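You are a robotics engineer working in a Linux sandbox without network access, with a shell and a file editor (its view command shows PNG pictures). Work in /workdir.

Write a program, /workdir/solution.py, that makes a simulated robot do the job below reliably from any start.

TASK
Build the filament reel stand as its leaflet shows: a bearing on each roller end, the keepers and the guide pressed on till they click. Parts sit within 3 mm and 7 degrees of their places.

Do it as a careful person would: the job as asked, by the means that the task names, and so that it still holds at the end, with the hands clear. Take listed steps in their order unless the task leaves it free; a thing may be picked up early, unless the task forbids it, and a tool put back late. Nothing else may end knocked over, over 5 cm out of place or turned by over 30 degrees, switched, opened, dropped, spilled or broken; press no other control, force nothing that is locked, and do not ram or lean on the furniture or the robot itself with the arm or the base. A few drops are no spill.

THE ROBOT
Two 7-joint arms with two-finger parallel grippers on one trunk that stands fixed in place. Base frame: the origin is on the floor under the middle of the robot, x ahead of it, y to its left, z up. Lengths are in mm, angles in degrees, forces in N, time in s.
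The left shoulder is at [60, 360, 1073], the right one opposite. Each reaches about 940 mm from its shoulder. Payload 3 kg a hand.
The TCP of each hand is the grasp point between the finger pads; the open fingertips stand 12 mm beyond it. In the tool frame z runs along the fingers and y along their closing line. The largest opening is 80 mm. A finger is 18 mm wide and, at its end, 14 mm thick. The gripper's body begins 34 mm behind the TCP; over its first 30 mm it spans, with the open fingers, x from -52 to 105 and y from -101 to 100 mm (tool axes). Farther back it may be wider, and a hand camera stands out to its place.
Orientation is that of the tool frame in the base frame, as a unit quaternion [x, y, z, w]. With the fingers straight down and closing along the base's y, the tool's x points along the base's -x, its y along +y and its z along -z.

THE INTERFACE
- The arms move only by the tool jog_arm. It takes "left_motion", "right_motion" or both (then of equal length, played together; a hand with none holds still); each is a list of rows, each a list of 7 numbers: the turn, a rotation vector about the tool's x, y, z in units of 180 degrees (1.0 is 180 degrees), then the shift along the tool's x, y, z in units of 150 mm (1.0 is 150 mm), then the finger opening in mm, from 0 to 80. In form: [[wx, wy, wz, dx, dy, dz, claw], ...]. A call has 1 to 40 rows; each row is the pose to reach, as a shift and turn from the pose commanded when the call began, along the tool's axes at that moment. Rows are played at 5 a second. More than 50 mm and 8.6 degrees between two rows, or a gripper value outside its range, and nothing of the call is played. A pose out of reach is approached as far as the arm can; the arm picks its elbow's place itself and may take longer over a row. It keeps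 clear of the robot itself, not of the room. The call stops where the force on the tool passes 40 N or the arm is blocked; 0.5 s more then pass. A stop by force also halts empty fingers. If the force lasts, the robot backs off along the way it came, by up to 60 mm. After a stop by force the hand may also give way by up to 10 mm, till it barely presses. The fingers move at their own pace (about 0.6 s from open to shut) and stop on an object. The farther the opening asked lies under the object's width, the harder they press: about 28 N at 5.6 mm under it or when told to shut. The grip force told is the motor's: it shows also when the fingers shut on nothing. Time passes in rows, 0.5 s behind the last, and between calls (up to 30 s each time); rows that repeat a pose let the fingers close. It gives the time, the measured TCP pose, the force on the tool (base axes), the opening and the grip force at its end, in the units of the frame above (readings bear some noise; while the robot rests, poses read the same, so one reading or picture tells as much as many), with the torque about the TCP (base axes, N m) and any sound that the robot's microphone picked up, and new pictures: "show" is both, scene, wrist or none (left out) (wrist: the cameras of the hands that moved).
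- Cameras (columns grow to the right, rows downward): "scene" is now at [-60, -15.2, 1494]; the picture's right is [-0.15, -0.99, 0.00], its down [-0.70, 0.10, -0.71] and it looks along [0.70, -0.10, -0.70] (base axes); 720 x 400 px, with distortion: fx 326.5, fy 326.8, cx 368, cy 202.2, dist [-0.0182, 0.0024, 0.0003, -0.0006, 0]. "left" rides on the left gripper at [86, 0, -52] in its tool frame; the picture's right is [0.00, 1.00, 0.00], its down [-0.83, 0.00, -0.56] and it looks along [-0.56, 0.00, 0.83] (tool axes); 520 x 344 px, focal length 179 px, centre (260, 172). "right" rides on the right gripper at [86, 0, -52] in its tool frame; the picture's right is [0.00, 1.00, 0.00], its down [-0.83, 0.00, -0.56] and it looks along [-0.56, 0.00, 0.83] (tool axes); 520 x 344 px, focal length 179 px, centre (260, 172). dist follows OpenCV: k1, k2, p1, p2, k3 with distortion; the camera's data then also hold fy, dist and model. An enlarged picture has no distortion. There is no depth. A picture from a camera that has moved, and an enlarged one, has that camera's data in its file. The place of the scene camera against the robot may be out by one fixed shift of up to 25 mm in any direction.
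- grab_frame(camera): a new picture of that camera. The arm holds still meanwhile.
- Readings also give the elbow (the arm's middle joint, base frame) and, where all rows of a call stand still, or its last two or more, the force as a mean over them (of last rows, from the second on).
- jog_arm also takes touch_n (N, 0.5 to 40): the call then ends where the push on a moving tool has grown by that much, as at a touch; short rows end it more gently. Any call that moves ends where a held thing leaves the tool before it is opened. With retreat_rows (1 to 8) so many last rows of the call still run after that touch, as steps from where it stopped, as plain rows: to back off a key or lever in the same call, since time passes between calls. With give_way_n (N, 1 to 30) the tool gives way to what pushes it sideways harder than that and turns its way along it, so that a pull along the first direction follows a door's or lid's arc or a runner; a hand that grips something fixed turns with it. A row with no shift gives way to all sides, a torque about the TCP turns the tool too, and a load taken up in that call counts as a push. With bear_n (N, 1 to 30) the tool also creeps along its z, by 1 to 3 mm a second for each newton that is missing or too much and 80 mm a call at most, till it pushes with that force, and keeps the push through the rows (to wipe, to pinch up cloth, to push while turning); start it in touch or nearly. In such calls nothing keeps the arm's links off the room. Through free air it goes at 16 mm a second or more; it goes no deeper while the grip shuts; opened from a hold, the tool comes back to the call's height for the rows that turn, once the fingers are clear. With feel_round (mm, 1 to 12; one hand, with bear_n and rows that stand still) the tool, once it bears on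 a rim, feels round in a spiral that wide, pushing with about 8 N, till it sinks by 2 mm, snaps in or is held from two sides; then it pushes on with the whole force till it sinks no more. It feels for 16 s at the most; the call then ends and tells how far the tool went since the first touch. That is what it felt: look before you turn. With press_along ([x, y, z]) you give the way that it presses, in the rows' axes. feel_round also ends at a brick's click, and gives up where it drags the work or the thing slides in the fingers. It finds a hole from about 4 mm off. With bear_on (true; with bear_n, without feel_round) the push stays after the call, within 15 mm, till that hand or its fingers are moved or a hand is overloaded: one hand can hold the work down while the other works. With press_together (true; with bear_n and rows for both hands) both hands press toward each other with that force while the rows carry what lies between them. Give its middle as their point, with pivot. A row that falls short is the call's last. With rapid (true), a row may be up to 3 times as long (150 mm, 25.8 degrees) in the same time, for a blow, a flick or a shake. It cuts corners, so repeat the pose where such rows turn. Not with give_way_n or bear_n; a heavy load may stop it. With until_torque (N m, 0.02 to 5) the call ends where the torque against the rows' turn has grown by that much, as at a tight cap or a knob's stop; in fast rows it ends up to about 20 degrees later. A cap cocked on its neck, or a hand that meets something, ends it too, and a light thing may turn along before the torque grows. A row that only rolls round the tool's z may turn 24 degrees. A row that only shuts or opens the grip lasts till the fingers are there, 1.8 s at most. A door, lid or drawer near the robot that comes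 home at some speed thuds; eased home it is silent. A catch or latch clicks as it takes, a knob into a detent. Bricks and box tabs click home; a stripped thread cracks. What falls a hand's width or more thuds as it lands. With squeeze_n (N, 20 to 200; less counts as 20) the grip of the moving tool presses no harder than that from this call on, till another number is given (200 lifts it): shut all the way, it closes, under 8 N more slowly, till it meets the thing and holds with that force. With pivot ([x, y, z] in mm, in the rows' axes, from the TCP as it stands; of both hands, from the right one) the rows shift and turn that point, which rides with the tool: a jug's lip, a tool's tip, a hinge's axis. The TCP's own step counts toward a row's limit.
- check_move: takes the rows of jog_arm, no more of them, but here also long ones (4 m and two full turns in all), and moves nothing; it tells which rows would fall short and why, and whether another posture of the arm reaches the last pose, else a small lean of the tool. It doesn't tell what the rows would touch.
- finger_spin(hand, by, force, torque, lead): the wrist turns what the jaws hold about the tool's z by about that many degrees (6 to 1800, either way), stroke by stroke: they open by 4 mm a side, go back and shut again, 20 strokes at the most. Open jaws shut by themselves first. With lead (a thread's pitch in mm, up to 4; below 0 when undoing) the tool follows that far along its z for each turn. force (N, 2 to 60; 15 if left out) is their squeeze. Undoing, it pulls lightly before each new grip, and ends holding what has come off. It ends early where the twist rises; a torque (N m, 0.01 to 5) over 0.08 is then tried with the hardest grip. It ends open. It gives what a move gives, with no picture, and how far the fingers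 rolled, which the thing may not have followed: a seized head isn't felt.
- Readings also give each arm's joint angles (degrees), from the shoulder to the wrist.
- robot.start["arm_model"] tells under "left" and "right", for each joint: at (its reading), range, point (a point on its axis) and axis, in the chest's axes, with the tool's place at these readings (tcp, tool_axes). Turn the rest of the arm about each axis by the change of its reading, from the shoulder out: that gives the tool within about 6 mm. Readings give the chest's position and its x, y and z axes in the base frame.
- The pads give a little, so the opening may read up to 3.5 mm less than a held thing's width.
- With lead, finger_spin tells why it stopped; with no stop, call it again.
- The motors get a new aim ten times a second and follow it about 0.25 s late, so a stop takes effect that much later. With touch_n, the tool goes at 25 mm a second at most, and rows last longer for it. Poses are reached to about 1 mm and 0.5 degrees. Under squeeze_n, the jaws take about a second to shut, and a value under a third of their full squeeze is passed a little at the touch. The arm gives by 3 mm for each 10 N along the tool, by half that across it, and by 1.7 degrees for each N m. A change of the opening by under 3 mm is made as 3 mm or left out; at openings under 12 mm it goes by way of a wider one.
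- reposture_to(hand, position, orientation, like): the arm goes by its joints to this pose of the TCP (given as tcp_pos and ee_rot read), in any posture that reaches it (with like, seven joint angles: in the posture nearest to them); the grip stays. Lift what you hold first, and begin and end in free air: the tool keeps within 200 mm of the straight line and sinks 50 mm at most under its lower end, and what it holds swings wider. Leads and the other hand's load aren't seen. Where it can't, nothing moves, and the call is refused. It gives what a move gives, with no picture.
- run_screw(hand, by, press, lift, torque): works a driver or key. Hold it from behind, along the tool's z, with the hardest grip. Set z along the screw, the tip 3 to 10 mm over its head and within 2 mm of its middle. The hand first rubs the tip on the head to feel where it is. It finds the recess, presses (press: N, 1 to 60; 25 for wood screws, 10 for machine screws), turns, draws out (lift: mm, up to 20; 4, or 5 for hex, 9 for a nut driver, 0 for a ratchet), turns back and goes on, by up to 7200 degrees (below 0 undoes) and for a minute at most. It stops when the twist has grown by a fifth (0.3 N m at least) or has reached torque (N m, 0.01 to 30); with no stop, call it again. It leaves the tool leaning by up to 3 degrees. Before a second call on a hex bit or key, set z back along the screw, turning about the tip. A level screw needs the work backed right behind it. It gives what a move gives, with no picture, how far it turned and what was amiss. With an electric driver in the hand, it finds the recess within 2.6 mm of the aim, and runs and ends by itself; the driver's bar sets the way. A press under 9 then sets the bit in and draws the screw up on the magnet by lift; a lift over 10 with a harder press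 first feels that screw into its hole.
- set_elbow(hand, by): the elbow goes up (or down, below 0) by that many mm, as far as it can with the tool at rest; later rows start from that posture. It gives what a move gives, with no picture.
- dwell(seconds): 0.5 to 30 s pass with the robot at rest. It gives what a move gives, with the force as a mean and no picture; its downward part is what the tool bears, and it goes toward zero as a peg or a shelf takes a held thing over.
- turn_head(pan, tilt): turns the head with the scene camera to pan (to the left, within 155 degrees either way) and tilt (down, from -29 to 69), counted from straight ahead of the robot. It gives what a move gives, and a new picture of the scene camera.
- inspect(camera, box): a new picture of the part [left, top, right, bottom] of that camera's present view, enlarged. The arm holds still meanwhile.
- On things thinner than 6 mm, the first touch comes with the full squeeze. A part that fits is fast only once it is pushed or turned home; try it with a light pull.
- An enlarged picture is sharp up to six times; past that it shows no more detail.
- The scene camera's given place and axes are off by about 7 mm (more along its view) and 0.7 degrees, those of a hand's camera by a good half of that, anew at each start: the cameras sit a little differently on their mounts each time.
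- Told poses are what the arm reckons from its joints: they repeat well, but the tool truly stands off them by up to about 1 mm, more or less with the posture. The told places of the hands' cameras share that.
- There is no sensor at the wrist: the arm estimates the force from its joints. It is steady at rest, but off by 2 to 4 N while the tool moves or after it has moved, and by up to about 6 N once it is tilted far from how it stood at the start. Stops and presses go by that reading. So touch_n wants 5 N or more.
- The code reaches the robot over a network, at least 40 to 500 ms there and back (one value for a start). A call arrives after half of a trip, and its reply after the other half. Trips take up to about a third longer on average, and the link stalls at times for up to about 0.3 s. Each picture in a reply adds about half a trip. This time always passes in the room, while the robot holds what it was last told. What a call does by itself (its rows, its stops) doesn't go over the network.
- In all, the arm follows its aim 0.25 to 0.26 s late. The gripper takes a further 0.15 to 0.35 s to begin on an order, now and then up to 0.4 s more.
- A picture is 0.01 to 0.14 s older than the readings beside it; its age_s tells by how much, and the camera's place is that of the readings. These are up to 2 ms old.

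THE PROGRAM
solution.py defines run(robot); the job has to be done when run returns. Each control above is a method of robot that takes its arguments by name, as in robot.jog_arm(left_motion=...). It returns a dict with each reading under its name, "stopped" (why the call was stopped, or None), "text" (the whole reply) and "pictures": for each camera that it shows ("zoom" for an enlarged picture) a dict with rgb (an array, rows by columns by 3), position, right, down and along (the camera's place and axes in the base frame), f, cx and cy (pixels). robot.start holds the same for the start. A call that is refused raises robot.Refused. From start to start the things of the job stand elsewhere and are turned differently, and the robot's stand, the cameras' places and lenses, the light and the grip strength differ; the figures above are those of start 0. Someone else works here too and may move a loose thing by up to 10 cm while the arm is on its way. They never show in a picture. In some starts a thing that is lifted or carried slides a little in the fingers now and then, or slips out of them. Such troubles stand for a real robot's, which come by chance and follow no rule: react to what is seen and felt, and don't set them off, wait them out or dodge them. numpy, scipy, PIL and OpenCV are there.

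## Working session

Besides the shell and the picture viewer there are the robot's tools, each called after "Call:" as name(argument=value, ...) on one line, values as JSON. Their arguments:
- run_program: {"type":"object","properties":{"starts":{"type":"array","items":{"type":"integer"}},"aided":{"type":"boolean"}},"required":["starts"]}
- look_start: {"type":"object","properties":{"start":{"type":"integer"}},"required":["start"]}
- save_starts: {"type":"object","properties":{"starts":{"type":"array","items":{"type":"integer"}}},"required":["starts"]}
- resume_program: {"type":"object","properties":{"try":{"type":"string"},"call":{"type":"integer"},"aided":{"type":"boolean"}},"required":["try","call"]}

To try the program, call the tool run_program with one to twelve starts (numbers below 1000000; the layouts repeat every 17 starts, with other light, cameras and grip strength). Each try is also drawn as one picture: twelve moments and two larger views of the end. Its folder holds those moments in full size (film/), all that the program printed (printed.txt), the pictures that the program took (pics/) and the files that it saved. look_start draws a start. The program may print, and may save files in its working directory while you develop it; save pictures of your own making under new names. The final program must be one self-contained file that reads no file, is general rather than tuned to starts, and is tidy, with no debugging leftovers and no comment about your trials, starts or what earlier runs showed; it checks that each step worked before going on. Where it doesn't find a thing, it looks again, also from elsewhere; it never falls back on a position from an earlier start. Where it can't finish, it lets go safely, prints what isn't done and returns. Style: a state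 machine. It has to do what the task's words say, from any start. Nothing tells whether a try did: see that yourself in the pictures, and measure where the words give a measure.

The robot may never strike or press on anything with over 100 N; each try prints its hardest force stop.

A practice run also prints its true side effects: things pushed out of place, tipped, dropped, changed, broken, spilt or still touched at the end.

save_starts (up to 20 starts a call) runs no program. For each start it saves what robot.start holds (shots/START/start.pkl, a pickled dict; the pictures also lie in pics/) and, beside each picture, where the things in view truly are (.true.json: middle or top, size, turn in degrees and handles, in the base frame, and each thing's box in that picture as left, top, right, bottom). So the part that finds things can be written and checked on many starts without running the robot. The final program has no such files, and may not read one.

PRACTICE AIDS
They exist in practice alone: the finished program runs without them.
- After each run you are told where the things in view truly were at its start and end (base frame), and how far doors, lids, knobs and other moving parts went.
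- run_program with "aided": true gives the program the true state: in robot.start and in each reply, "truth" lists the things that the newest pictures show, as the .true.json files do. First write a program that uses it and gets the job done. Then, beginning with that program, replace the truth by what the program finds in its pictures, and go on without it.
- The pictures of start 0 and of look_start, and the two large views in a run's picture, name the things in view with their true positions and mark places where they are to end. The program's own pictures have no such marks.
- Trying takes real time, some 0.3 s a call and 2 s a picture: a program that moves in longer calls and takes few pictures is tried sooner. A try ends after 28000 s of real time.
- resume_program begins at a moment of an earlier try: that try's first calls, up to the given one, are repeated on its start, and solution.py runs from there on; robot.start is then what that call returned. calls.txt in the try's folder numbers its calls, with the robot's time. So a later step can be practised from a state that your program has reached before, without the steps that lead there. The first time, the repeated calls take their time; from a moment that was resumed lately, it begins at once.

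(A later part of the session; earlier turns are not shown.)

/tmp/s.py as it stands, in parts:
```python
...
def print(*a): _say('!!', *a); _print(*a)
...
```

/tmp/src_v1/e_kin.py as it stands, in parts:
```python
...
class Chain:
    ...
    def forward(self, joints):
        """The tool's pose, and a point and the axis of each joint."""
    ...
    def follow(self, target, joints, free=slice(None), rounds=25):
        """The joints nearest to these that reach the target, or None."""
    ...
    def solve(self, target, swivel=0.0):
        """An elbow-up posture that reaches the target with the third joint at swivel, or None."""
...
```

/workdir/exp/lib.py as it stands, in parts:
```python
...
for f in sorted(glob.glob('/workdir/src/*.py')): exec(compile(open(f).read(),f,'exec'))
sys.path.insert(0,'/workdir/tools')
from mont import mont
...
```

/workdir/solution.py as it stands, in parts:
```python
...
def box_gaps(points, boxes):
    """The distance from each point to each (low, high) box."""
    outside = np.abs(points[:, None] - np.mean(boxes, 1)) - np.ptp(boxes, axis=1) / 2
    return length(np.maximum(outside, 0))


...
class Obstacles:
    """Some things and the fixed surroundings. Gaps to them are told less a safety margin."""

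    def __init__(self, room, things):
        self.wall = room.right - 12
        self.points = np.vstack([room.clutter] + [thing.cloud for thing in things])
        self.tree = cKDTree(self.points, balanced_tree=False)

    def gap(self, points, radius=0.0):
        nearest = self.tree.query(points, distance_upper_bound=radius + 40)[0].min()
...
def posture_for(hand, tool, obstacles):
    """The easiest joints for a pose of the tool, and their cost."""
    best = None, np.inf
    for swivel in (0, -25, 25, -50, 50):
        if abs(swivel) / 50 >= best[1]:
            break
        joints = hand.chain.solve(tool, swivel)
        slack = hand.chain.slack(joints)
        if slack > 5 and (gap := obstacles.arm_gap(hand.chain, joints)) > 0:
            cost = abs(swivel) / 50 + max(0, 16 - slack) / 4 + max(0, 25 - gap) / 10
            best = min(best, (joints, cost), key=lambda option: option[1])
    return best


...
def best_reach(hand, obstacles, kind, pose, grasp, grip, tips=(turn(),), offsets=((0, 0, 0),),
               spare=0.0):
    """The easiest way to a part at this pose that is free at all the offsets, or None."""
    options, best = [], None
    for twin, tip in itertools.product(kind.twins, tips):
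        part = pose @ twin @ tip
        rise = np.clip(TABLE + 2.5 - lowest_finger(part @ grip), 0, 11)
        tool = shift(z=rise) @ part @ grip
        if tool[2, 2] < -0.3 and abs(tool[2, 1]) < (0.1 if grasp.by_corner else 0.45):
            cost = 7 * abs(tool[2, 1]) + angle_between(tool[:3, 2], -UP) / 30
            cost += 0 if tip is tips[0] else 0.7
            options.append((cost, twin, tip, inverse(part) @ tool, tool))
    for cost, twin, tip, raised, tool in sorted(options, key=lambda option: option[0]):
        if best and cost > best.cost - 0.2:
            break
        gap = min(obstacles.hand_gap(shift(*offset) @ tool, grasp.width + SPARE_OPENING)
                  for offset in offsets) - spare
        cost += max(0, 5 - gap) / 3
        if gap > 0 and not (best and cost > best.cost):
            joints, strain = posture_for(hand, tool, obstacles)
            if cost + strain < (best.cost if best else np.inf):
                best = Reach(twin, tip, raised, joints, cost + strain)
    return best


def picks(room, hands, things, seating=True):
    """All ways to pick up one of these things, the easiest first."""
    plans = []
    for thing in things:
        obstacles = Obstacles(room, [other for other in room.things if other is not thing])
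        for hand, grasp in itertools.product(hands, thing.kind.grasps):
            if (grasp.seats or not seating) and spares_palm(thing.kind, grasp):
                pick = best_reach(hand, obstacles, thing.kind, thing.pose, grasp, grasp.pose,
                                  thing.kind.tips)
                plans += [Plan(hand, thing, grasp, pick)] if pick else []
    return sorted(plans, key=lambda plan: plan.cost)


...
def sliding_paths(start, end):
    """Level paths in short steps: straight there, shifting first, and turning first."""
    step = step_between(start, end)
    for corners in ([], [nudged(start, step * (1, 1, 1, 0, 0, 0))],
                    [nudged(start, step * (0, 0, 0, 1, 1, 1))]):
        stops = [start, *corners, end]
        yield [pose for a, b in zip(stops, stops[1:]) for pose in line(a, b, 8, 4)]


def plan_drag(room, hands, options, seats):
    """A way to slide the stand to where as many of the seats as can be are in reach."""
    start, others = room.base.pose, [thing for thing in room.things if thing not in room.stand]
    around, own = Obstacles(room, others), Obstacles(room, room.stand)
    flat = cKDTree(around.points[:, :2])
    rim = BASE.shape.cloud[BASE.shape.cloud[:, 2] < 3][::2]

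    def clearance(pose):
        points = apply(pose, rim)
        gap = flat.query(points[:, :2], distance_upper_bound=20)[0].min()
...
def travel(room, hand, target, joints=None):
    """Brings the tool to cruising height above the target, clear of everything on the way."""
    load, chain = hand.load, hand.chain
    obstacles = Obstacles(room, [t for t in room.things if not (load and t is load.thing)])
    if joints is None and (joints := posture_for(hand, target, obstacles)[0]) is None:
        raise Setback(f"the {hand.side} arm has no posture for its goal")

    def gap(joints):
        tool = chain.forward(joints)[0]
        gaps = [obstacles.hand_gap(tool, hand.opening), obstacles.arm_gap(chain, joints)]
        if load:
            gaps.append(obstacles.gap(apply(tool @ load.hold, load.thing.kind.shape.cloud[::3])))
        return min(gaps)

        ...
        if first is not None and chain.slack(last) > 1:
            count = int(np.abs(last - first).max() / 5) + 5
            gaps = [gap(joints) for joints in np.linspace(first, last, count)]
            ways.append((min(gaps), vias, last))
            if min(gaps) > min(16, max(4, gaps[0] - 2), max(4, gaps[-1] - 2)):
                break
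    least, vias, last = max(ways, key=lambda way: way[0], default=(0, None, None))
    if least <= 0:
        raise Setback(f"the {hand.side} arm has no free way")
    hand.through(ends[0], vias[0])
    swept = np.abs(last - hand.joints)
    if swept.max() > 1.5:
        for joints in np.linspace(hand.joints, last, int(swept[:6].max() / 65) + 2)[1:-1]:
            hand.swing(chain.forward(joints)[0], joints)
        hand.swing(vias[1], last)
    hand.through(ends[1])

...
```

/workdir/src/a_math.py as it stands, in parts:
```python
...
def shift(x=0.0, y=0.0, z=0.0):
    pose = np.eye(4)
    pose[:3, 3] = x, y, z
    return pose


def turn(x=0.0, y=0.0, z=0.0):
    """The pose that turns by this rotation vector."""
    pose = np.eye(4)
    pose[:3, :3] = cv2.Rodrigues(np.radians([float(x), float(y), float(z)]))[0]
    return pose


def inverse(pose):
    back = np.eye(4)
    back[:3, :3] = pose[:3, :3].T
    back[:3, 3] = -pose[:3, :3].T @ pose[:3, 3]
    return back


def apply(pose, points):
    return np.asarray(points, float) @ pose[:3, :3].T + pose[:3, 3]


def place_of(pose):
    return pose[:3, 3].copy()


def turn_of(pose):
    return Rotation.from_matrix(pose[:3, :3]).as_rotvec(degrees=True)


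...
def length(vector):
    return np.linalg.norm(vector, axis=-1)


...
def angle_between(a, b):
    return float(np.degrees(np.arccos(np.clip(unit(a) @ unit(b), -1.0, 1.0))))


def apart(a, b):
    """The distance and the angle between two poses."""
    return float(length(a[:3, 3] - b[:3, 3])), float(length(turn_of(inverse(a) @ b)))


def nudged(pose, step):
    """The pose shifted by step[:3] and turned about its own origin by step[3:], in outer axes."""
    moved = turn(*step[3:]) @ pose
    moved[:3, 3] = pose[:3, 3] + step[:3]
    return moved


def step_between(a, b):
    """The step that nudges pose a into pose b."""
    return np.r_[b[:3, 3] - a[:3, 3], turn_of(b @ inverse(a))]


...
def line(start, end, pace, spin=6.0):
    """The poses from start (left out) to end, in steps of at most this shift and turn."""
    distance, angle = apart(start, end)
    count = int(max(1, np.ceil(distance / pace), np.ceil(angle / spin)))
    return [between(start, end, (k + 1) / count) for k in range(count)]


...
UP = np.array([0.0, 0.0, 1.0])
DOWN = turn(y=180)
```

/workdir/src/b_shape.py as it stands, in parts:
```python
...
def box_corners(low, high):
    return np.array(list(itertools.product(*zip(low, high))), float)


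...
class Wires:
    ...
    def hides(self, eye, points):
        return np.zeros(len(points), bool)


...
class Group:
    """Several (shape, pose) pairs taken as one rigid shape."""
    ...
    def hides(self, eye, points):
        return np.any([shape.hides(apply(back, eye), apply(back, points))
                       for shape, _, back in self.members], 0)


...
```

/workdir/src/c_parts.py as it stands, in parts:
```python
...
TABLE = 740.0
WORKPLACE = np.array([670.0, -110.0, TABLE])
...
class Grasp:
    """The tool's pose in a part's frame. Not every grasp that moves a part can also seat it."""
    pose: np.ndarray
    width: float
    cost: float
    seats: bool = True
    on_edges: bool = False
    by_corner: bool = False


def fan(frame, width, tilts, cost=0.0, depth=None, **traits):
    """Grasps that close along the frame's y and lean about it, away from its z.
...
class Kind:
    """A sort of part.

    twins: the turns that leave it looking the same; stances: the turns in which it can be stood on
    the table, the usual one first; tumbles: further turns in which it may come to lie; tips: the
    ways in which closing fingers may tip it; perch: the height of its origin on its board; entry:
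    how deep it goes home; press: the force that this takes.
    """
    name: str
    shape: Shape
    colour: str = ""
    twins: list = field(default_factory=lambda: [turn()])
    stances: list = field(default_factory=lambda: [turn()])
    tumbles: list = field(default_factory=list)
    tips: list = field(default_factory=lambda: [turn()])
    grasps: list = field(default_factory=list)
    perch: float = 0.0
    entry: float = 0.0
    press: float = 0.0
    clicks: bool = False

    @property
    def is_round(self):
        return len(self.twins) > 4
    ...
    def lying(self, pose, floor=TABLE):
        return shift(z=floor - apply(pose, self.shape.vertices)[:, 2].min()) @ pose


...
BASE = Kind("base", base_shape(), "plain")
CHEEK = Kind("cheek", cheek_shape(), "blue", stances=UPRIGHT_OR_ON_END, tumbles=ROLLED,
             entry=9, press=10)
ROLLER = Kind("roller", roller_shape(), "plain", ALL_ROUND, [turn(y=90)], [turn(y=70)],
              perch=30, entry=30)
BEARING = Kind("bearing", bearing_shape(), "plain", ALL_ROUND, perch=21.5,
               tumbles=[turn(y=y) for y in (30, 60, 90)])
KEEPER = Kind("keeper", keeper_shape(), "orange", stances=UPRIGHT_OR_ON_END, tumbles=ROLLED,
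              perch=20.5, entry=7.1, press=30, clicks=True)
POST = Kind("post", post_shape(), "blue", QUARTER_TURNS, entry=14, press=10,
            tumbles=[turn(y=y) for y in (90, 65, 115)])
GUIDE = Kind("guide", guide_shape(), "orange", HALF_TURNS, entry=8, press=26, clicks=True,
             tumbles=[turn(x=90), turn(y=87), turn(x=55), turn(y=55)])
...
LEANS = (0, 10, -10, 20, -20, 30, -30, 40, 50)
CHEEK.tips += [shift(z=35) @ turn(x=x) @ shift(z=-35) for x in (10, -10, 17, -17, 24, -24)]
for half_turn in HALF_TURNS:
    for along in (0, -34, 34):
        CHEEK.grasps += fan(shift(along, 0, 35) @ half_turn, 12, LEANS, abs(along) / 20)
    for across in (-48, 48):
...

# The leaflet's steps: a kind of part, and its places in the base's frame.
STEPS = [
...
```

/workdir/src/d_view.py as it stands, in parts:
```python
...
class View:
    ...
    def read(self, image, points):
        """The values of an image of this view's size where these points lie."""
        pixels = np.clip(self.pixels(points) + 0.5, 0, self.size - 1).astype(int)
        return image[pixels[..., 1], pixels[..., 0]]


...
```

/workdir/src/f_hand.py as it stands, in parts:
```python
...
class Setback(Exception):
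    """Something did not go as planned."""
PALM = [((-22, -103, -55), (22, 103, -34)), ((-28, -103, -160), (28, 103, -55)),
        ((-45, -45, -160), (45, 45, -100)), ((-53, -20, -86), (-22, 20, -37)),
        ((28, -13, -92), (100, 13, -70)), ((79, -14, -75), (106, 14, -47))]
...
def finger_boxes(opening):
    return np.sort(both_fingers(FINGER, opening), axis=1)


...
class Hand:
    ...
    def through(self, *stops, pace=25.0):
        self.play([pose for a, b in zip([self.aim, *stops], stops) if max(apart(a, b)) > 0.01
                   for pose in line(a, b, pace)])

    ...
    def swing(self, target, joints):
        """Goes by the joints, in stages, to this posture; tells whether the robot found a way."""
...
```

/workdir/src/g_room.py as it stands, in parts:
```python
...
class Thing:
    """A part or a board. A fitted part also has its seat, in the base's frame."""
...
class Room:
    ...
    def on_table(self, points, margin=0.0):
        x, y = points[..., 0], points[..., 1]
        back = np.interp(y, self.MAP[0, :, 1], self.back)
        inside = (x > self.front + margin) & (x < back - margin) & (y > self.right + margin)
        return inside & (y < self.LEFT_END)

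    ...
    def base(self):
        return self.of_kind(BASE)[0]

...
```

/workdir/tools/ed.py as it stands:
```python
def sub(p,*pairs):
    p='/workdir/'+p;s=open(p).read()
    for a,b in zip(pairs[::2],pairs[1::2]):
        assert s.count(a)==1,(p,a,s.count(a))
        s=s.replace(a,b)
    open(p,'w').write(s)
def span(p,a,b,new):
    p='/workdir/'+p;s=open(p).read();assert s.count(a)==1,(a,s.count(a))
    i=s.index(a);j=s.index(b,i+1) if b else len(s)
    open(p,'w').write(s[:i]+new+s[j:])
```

```bash
cd /workdir && cat > /tmp/e1.py <<'EOF'
import sys; sys.path.insert(0,'/workdir/tools')
from ed import *
sub('src/c_parts.py',
'''    """The tool's pose in a part's frame. Not every grasp that moves a part can also seat it."""
    pose: np.ndarray
    width: float
    cost: float
''','''    """The tool's pose in a part's frame, and the ways in which closing fingers may tip the part.

    Not every grasp that moves a part can also seat it.
    """
    pose: np.ndarray
    width: float
    cost: float
    tips: tuple = ()
''',
'''    the table, the usual one first; tumbles: further turns in which it may come to lie; tips: the
    ways in which closing fingers may tip it; perch: the height of its origin on its board; entry:
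    how deep it goes home; press: the force that this takes.
''','''    the table, the usual one first; tumbles: further turns in which it may come to lie; perch: the
    height of its origin on its board; entry: how deep it goes home; press: the force this takes.
''',
'''    tips: list = field(default_factory=lambda: [turn()])
''','',
'''CHEEK.tips += [shift(z=35) @ turn(x=x) @ shift(z=-35) for x in (10, -10, 17, -17, 24, -24)]
''','''TIPS = tuple(shift(z=35) @ turn(x=x) @ shift(z=-35) for x in (10, -10, 17, -17, 24, -24))
''',
'''12, LEANS, abs(along) / 20)''','''12, LEANS, abs(along) / 20, tips=TIPS)''',
'''# The leaflet's steps''','''# A point on top of a part, on which the shut fingertips can bear.
TOP = Kind("top", None, twins=[turn(z=z) for z in range(0, 360, 30)],
           grasps=fan(turn(), 0, (0, 25, -25, 40), depth=0))

# The leaflet's steps''')
EOF
python /tmp/e1.py
cat > src/i_plan.py <<'EOF'


# ---------------------------------------------------------------- planning grasps and paths

SPARE_OPENING = 11
DETOURS = [(0, 0), (35, 0), (50, 0.3), (90, 0.6), (130, 0.9)]


def box_gaps(points, boxes):
    """The distance from each point to each (low, high) box."""
    outside = np.abs(points[:, None] - np.mean(boxes, 1)) - np.ptp(boxes, axis=1) / 2
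    return length(np.maximum(outside, 0))


@functools.cache
def spares_palm(kind, grasp):
    return box_gaps(apply(inverse(grasp.pose), kind.shape.cloud), PALM).min() > 1


class Obstacles:
    """Some things and the fixed surroundings. Gaps to them are told less a safety margin."""

    def __init__(self, room, things):
        self.room, self.wall = room, room.right - 12
        self.points = np.vstack([room.clutter] + [thing.cloud for thing in things])
        self.tree = cKDTree(self.points, balanced_tree=False)
        self.plan_view = cKDTree(self.points[:, :2], balanced_tree=False)

    def gap(self, points, radius=0.0):
        nearest = self.tree.query(points, distance_upper_bound=radius + 40)[0].min()
        return min(nearest, points[:, 1].min() - self.wall, points[:, 2].min() - TABLE) - radius

    def clearance(self, points, margin):
        """The room round these points, seen from above; none within a margin of the table's rim."""
        if not self.room.on_table(points, margin).all():
            return -1.0
        return min(40.0, self.plan_view.query(points[:, :2], distance_upper_bound=40)[0].min())

    def hand_gap(self, tool, opening):
        boxes = np.vstack([finger_boxes(opening), PALM])
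        margins = np.r_[[1.0] * 6, [3.5] * len(PALM)]
        middles, halves = boxes.mean(1), np.ptp(boxes, axis=1) / 2
        lowest = (apply(tool, middles) - halves @ np.abs(tool[:3, :3]).T).min(0)
        gap = min(lowest[1] - self.wall - 5, 4 * (lowest[2] - TABLE - 0.8), 30)
        if gap < 0:
            return gap
        local = apply(inverse(tool), self.points)
        local = local[(np.abs(local - (26, 0, -74)) < (110, 133, 116)).all(1)]
        return (box_gaps(local, boxes) - margins).min(initial=gap)

    def arm_gap(self, chain, joints):
        tool, points, axes = chain.forward(joints)
        balls = [points[i] + side * axes[i] for i in (3, 5) for side in (-65, 0, 65)]
        balls += [(points[3] + points[5]) / 2, apply(tool, (0, 0, -205))]
        return self.gap(np.array(balls), 68)


@dataclass
class Reach:
    """A way to have the tool on a part: grip is its pose there, taken from this twin's grasp."""
    twin: np.ndarray
    grip: np.ndarray
    joints: np.ndarray
    cost: float


@dataclass
class Plan:
    """A part goes to its seat or to a spot on the table, or it is slid along a path."""
    hand: Hand
    thing: Thing
    grasp: Grasp
    pick: Reach
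    place: Reach = None
    seat: np.ndarray = None
    spot: np.ndarray = None
    path: list = None

    @property
    def tool(self):
        return self.thing.pose @ self.pick.grip

    @property
    def cost(self):
        cost = self.grasp.cost + self.pick.cost
        if self.place:
            cost += self.place.cost + np.abs(self.place.joints - self.pick.joints)[:6].max() / 120
        return cost


def posture_for(hand, tool, obstacles):
    """The easiest joints for a pose of the tool, and their cost."""
    best = None, np.inf
    for swivel in (0, -25, 25, -50, 50):
        if abs(swivel) / 50 >= best[1]:
            break
        joints = hand.chain.solve(tool, swivel)
        slack = hand.chain.slack(joints)
        if slack > 5 and (gap := obstacles.arm_gap(hand.chain, joints)) > 0:
            cost = abs(swivel) / 50 + max(0, 16 - slack) / 4 + max(0, 25 - gap) / 10
            best = min(best, (joints, cost), key=lambda option: option[1])
    return best


def points_down(tool, grasp):
    return tool[2, 2] < -0.3 and abs(tool[2, 1]) < (0.1 if grasp.by_corner else 0.52)


def best_reach(hand, obstacles, kind, pose, grasp, tips=(), offsets=((0, 0, 0),)):
    """The easiest way to a part at this pose that is free at all the offsets, or None."""
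    options, best = [], None
    for twin, (tipped, tip) in itertools.product(kind.twins, enumerate([turn(), *tips])):
        tool = pose @ twin @ tip @ grasp.pose
        if points_down(tool, grasp):
            cost = 7 * abs(tool[2, 1]) + angle_between(tool[:3, 2], -UP) / 30 + 0.7 * bool(tipped)
            options.append((cost, twin, tool))
    for cost, twin, tool in sorted(options, key=lambda option: option[0]):
        if best and cost > best.cost - 0.2:
            break
        gap = min(obstacles.hand_gap(shift(*offset) @ tool, grasp.width + SPARE_OPENING)
                  for offset in offsets)
        cost += max(0, 5 - gap) / 3
        if gap > 0 and not (best and cost > best.cost):
            joints, strain = posture_for(hand, tool, obstacles)
            if cost + strain < (best.cost if best else np.inf):
                best = Reach(twin, inverse(pose) @ tool, joints, cost + strain)
    return best


def picks(room, hands, things, seating=True):
    """All ways to pick up one of these things, the easiest first."""
    plans = []
    for thing in things:
        obstacles, kind = Obstacles(room, room.others(thing)), thing.kind
        grasps = [grasp for grasp in kind.grasps if spares_palm(kind, grasp)
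                  and (grasp.seats or not seating)
                  and (abs(thing.pose[2, 2]) > 0.985 or not grasp.by_corner)]
        for hand, grasp in itertools.product(hands, grasps):
            pick = best_reach(hand, obstacles, kind, thing.pose, grasp, grasp.tips, (0 * UP, 20 * UP))
            if pick:
                pick.cost += 2 * room.failures[grasp]
                plans.append(Plan(hand, thing, grasp, pick))
    return sorted(plans, key=lambda plan: plan.cost)


def as_held(hand):
    """The pick that the hand has already made."""
    grasp = replace(hand.load.grasp, pose=inverse(hand.load.hold))
    return Plan(hand, hand.load.thing, grasp, Reach(turn(), grasp.pose, hand.joints, 0.0))


def plan_seating(room, options, seats):
    """The easiest way from one of these picks straight to a seat; of cheeks, the awkward one's."""
    best = {}
    for thing in dict.fromkeys(plan.thing for plan in options):
        obstacles = Obstacles(room, room.others(thing))
        for plan, seat in itertools.product([p for p in options if p.thing is thing], seats):
            if thing in best and plan.cost > best[thing].cost:
                break
            pose = room.base.pose @ seat
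            offsets = [out * pose[:3, 2] for out in ((9, 27) if thing.kind is BEARING else (0,))]
            place = best_reach(plan.hand, obstacles, thing.kind, pose, plan.grasp, (), offsets)
            whole = replace(plan, place=place, seat=seat)
            if place and whole.cost <= best.get(thing, whole).cost:
                best[thing] = whole
    choose = max if options and options[0].thing.kind is CHEEK else min
    return choose(best.values(), key=lambda plan: plan.cost, default=None)


def free_spots(obstacles, kind, stance):
    """Poses in which a part can stand on the table, each with its cost, the best first."""
    rated = []
    for yaw in range(0, 360, 30):
        pose = kind.lying(turn(z=yaw) @ stance @ shift(*-kind.shape.middle))
        outline = apply(pose, kind.shape.cloud)
        outline = outline[np.unique(outline[:, :2] // 10, axis=0, return_index=True)[1]]
        for x, y in itertools.product(range(550, 830, 20), range(-420, 280, 25)):
            clearance = obstacles.clearance(outline + (x, y, 0), 25)
            cost = np.hypot(x - WORKPLACE[0], (y - WORKPLACE[1]) / 2) / 60 + (40 - clearance) / 7
            rated += [(cost, shift(x, y) @ pose)] * (clearance > 9)
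    return sorted(rated, key=lambda pair: pair[0])


def plan_set_down(room, options):
    """A way to bring a picked part to a free spot: in its usual stance, on end, or as it lies."""
    for thing in dict.fromkeys(plan.thing for plan in options):
        kind, obstacles = thing.kind, Obstacles(room, room.others(thing))
        for stances in (kind.stances[:1], kind.stances[1:], [turn(*turn_of(thing.pose))]):
            found = []
            for stance in stances:
                fitting = [plan for plan in options if plan.thing is thing and any(
                    points_down(stance @ twin @ plan.grasp.pose, plan.grasp) for twin in kind.twins)]
                fitting.sort(key=lambda plan: plan.cost + 6 * (stance @ plan.grasp.pose)[2, 2])
                spots = free_spots(obstacles, kind, stance)[:60] if fitting else []
                for plan, (cost, spot) in itertools.product(fitting[:10], spots):
                    if len(found) < 25 and (place := best_reach(plan.hand, obstacles, kind, spot,
                                                                plan.grasp)):
                        place.cost += cost
                        found.append(replace(plan, place=place, spot=spot))
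            if found:
                return min(found, key=lambda plan: plan.cost)
    return None


def can_follow(plan, tools, obstacles):
    """Whether the arm can take the tool through these poses from its pick."""
    joints, chain = plan.pick.joints, plan.hand.chain
    for tool in tools:
        joints = chain.follow(tool, joints)
        if (chain.slack(joints) < 5 or obstacles.hand_gap(tool, plan.grasp.width + 11) < 1
                or obstacles.arm_gap(chain, joints) < 2):
            return False
    return True


def plan_rake(room, hands, things):
    """A way to slide a part that cannot be picked up into the open, with the fingertips on it."""
    for thing in things:
        obstacles, cloud = Obstacles(room, room.others(thing)), thing.cloud
        central = cloud[length((cloud - thing.middle)[:, :2]) < 12]
        top = shift(*thing.middle[:2], central[:, 2].max())
        least = min(3.0, obstacles.tree.query(cloud)[0].min()) - 0.5
        pulls = []
        for angle in range(0, 360, 15):
            for distance in range(8, 150, 8):
                pull = apply(turn(z=angle), (distance, 0, 0))
                if distance > 16 and obstacles.tree.query(cloud[::2] + pull)[0].min() < least:
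                    break
                stretch = min(length((thing.middle + pull - h.chain.shoulder)[:2]) for h in hands)
                clearance = obstacles.clearance(cloud[::3] + pull, 10)
                cost = max(0, stretch - 750) / 2 - min(clearance, 30) + distance / 15
                pulls += [(cost, pull)] * (distance > 16 and clearance > 0)
        plans = [Plan(hand, thing, grasp, replace(pick, grip=inverse(thing.pose) @ top @ pick.grip))
                 for hand, grasp in itertools.product(hands, TOP.grasps)
                 if (pick := best_reach(hand, obstacles, TOP, top, grasp))]
        for _, pull in sorted(pulls, key=lambda pair: pair[0]):
            path = line(thing.pose, shift(*pull) @ thing.pose, 5)
            for plan in sorted(plans, key=lambda plan: plan.cost):
                if can_follow(plan, path[::-3][::-1] @ plan.pick.grip, obstacles):
                    return replace(plan, path=path)
    return None


def sliding_paths(start, end):
    """Level paths in short steps: straight there, shifting first, and turning first."""
    step = step_between(start, end)
    for corners in ([], [nudged(start, step * (1, 1, 1, 0, 0, 0))],
                    [nudged(start, step * (0, 0, 0, 1, 1, 1))]):
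        stops = [start, *corners, end]
        yield [pose for a, b in zip(stops, stops[1:]) for pose in line(a, b, 8, 4)]


def plan_drag(room, hands, options, seats):
    """A way to slide the stand to where as many of the seats as can be are in reach."""
    start, others = room.base.pose, [thing for thing in room.things if thing not in room.stand]
    around, own = Obstacles(room, others), Obstacles(room, room.stand)
    rim = BASE.shape.cloud[BASE.shape.cloud[:, 2] < 3][::2]

    def clearance(pose):
        return around.clearance(apply(pose, rim), -10)

    def served(pose):
        return sum(any(around.hand_gap(pose @ shift(*27 * out) @ tool, 40) > 4
                       and around.hand_gap(pose @ tool, 40) > 4
                       and posture_for(hand, pose @ tool, around)[1] < 2
                       for hand, tool, out in ways) for ways in approaches)

    approaches = [[(plan.hand, tool, seat[:3, 2] * plan.grasp.by_corner)
                   for plan in options[:8] for twin in plan.thing.kind.twins
                   if points_down(tool := seat @ twin @ plan.grasp.pose, plan.grasp)
                   and own.hand_gap(start @ shift(*9 * seat[:3, 2] * plan.grasp.by_corner) @ tool,
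                                    plan.grasp.width + SPARE_OPENING) > 0] for seat in seats]
    goals = [shift(x, y, start[2, 3]) @ turn(z=yaw) for x in range(610, 790, 22)
             for y in range(-330, 140, 18) for yaw in range(0, 360, 15)] * any(approaches)
    goals.sort(key=lambda goal: np.dot(apart(start, goal), (0.01, 0.006)) + 2 * abs(goal[1, 0])
               + length(place_of(goal) - WORKPLACE) / 100)
    topmost = next(parts for kind in (KEEPER, CHEEK, BASE)
                   if (parts := [part for part in room.stand if part.kind is kind]))
    handles = [plan for plan in picks(room, hands, topmost) if abs(plan.tool[2, 1]) < 0.1][:30]
    least, best, most = min(7, clearance(start) - 1), None, 0
    for goal in goals:
        if most < len(seats) and clearance(goal) > 12 and (count := served(goal)) > most:
            paths = [path for path in sliding_paths(start, goal)
                     if min(map(clearance, path)) > least]
            for path, plan in itertools.product(paths, handles):
                if can_follow(plan, path[::-2][::-1] @ plan.thing.seat @ plan.pick.grip, around):
                    best, most = replace(plan, path=path), count
                    break
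    return best


def plan_look(room, hands, points, dice):
    """A hand, and two poses side by side from which its camera sees these points."""
    around, middle = Obstacles(room, room.things), points.mean(0)
    sample, covers = points[::len(points) // 30 + 1], room.covers([Thing(POST, shift(*middle))])
    options = []
    for yaw, lean in itertools.product(range(0, 360, 45), (0, 22)):
        centre = shift(*middle) @ turn(z=yaw) @ DOWN @ turn(y=-lean) @ shift(35, 0, -205)
        stations = [centre @ shift(y=y) for y in (-70, 70)]
        eyes = [place_of(station @ hands[0].mount) for station in stations]
        hidden = sum(Group(covers).hides(eye, sample).mean() for eye in eyes) if covers else 0
        if all(around.hand_gap(tool, 80) > 12 for tool in (centre, *stations)):
            for hand in hands:
                strain = sum(posture_for(hand, station, around)[1] for station in stations)
                cost = strain + 8 * hidden + lean / 20 + apart(hand.aim, centre)[0] / 400
                options.append((cost + dice.random(), hand, stations))
    cost, hand, stations = min(options, key=lambda option: option[0], default=(np.inf, None, []))
    return hand, stations if cost < np.inf else []


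def lifted(room, hand, tool):
    """The tool's pose, raised until the hand and its load are above everything else."""
    load = hand.load
    points = [box_corners(*box) for box in np.vstack([finger_boxes(hand.opening), PALM])]
    if load:
        points.append(apply(load.hold, load.thing.kind.shape.corners))
    tops = [thing.cloud[:, 2].max() + 15 for thing in room.others(load and load.thing)]
    rise = max([TABLE + 80, *tops]) - apply(tool, np.vstack(points))[:, 2].min()
    return shift(z=max(0, rise)) @ tool


def best_way(room, hand, ends, joints, detours):
    """The poses to swing between instead of these ends, and the posture to swing to."""
    load, chain = hand.load, hand.chain
    obstacles = Obstacles(room, room.others(load and load.thing))

    def gap(joints):
        tool = chain.forward(joints)[0]
        gaps = [obstacles.hand_gap(tool, hand.opening), obstacles.arm_gap(chain, joints)]
        if load:
            gaps.append(obstacles.gap(apply(tool @ load.hold, load.thing.kind.shape.cloud[::3])))
        return min(gaps)

    ways = []
    for rise, inward in detours:
        vias = [shift(*inward * (WORKPLACE - (60, 0, 0) - place_of(end))[:2], rise) @ end
                for end in ends]
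        first, last = chain.follow(vias[0], hand.joints), chain.follow(vias[1], joints)
        if first is not None and chain.slack(last) > 1:
            count = int(np.abs(last - first).max() / 5) + 5
            gaps = [gap(joints) for joints in np.linspace(first, last, count)]
            ways.append((min(gaps), vias, last))
            if min(gaps) > min(16, max(4, gaps[0] - 2), max(4, gaps[-1] - 2)):
                break
    least, vias, last = max(ways, key=lambda way: way[0], default=(0, None, None))
    if least <= 0:
        raise Setback(f"the {hand.side} arm has no free way")
    return vias, last


def travel(room, hand, target, joints=None):
    """Brings the tool to cruising height above the target, clear of everything on the way."""
    if joints is None:
        joints = posture_for(hand, target, Obstacles(room, room.things))[0]
    if joints is None:
        raise Setback(f"the {hand.side} arm has no posture for its goal")
    for lowest in (0, 2, 4):
        ends = [lifted(room, hand, pose) for pose in (hand.aim, target)]
        vias, last = best_way(room, hand, ends, joints, DETOURS[lowest:])
        hand.through(ends[0], vias[0])
        if np.abs(last - hand.joints).max() < 1.5 or hand.swing(vias[1], last):
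            return hand.through(ends[1])
    raise Setback(f"the {hand.side} arm finds no way to its goal")
EOF
python - <<'EOF'
exec(open('/workdir/exp/lib.py').read())
T=DOWN@turn(y=22); print(T[:3,2], (DOWN@turn(y=-22))[:3,2])
for k in (CHEEK,KEEPER,POST,GUIDE,BEARING,ROLLER): print(k.name,len(k.grasps),sum(spares_palm(k,g) for g in k.grasps),len(k.shape.cloud))
EOF
```

```text
[-0.37  0.   -0.93] [ 0.37  0.   -0.93]
cheek 202 164 663
keeper 292 244 356
post 58 58 94
guide 108 108 138
bearing 12 12 64
roller 9 7 672
```

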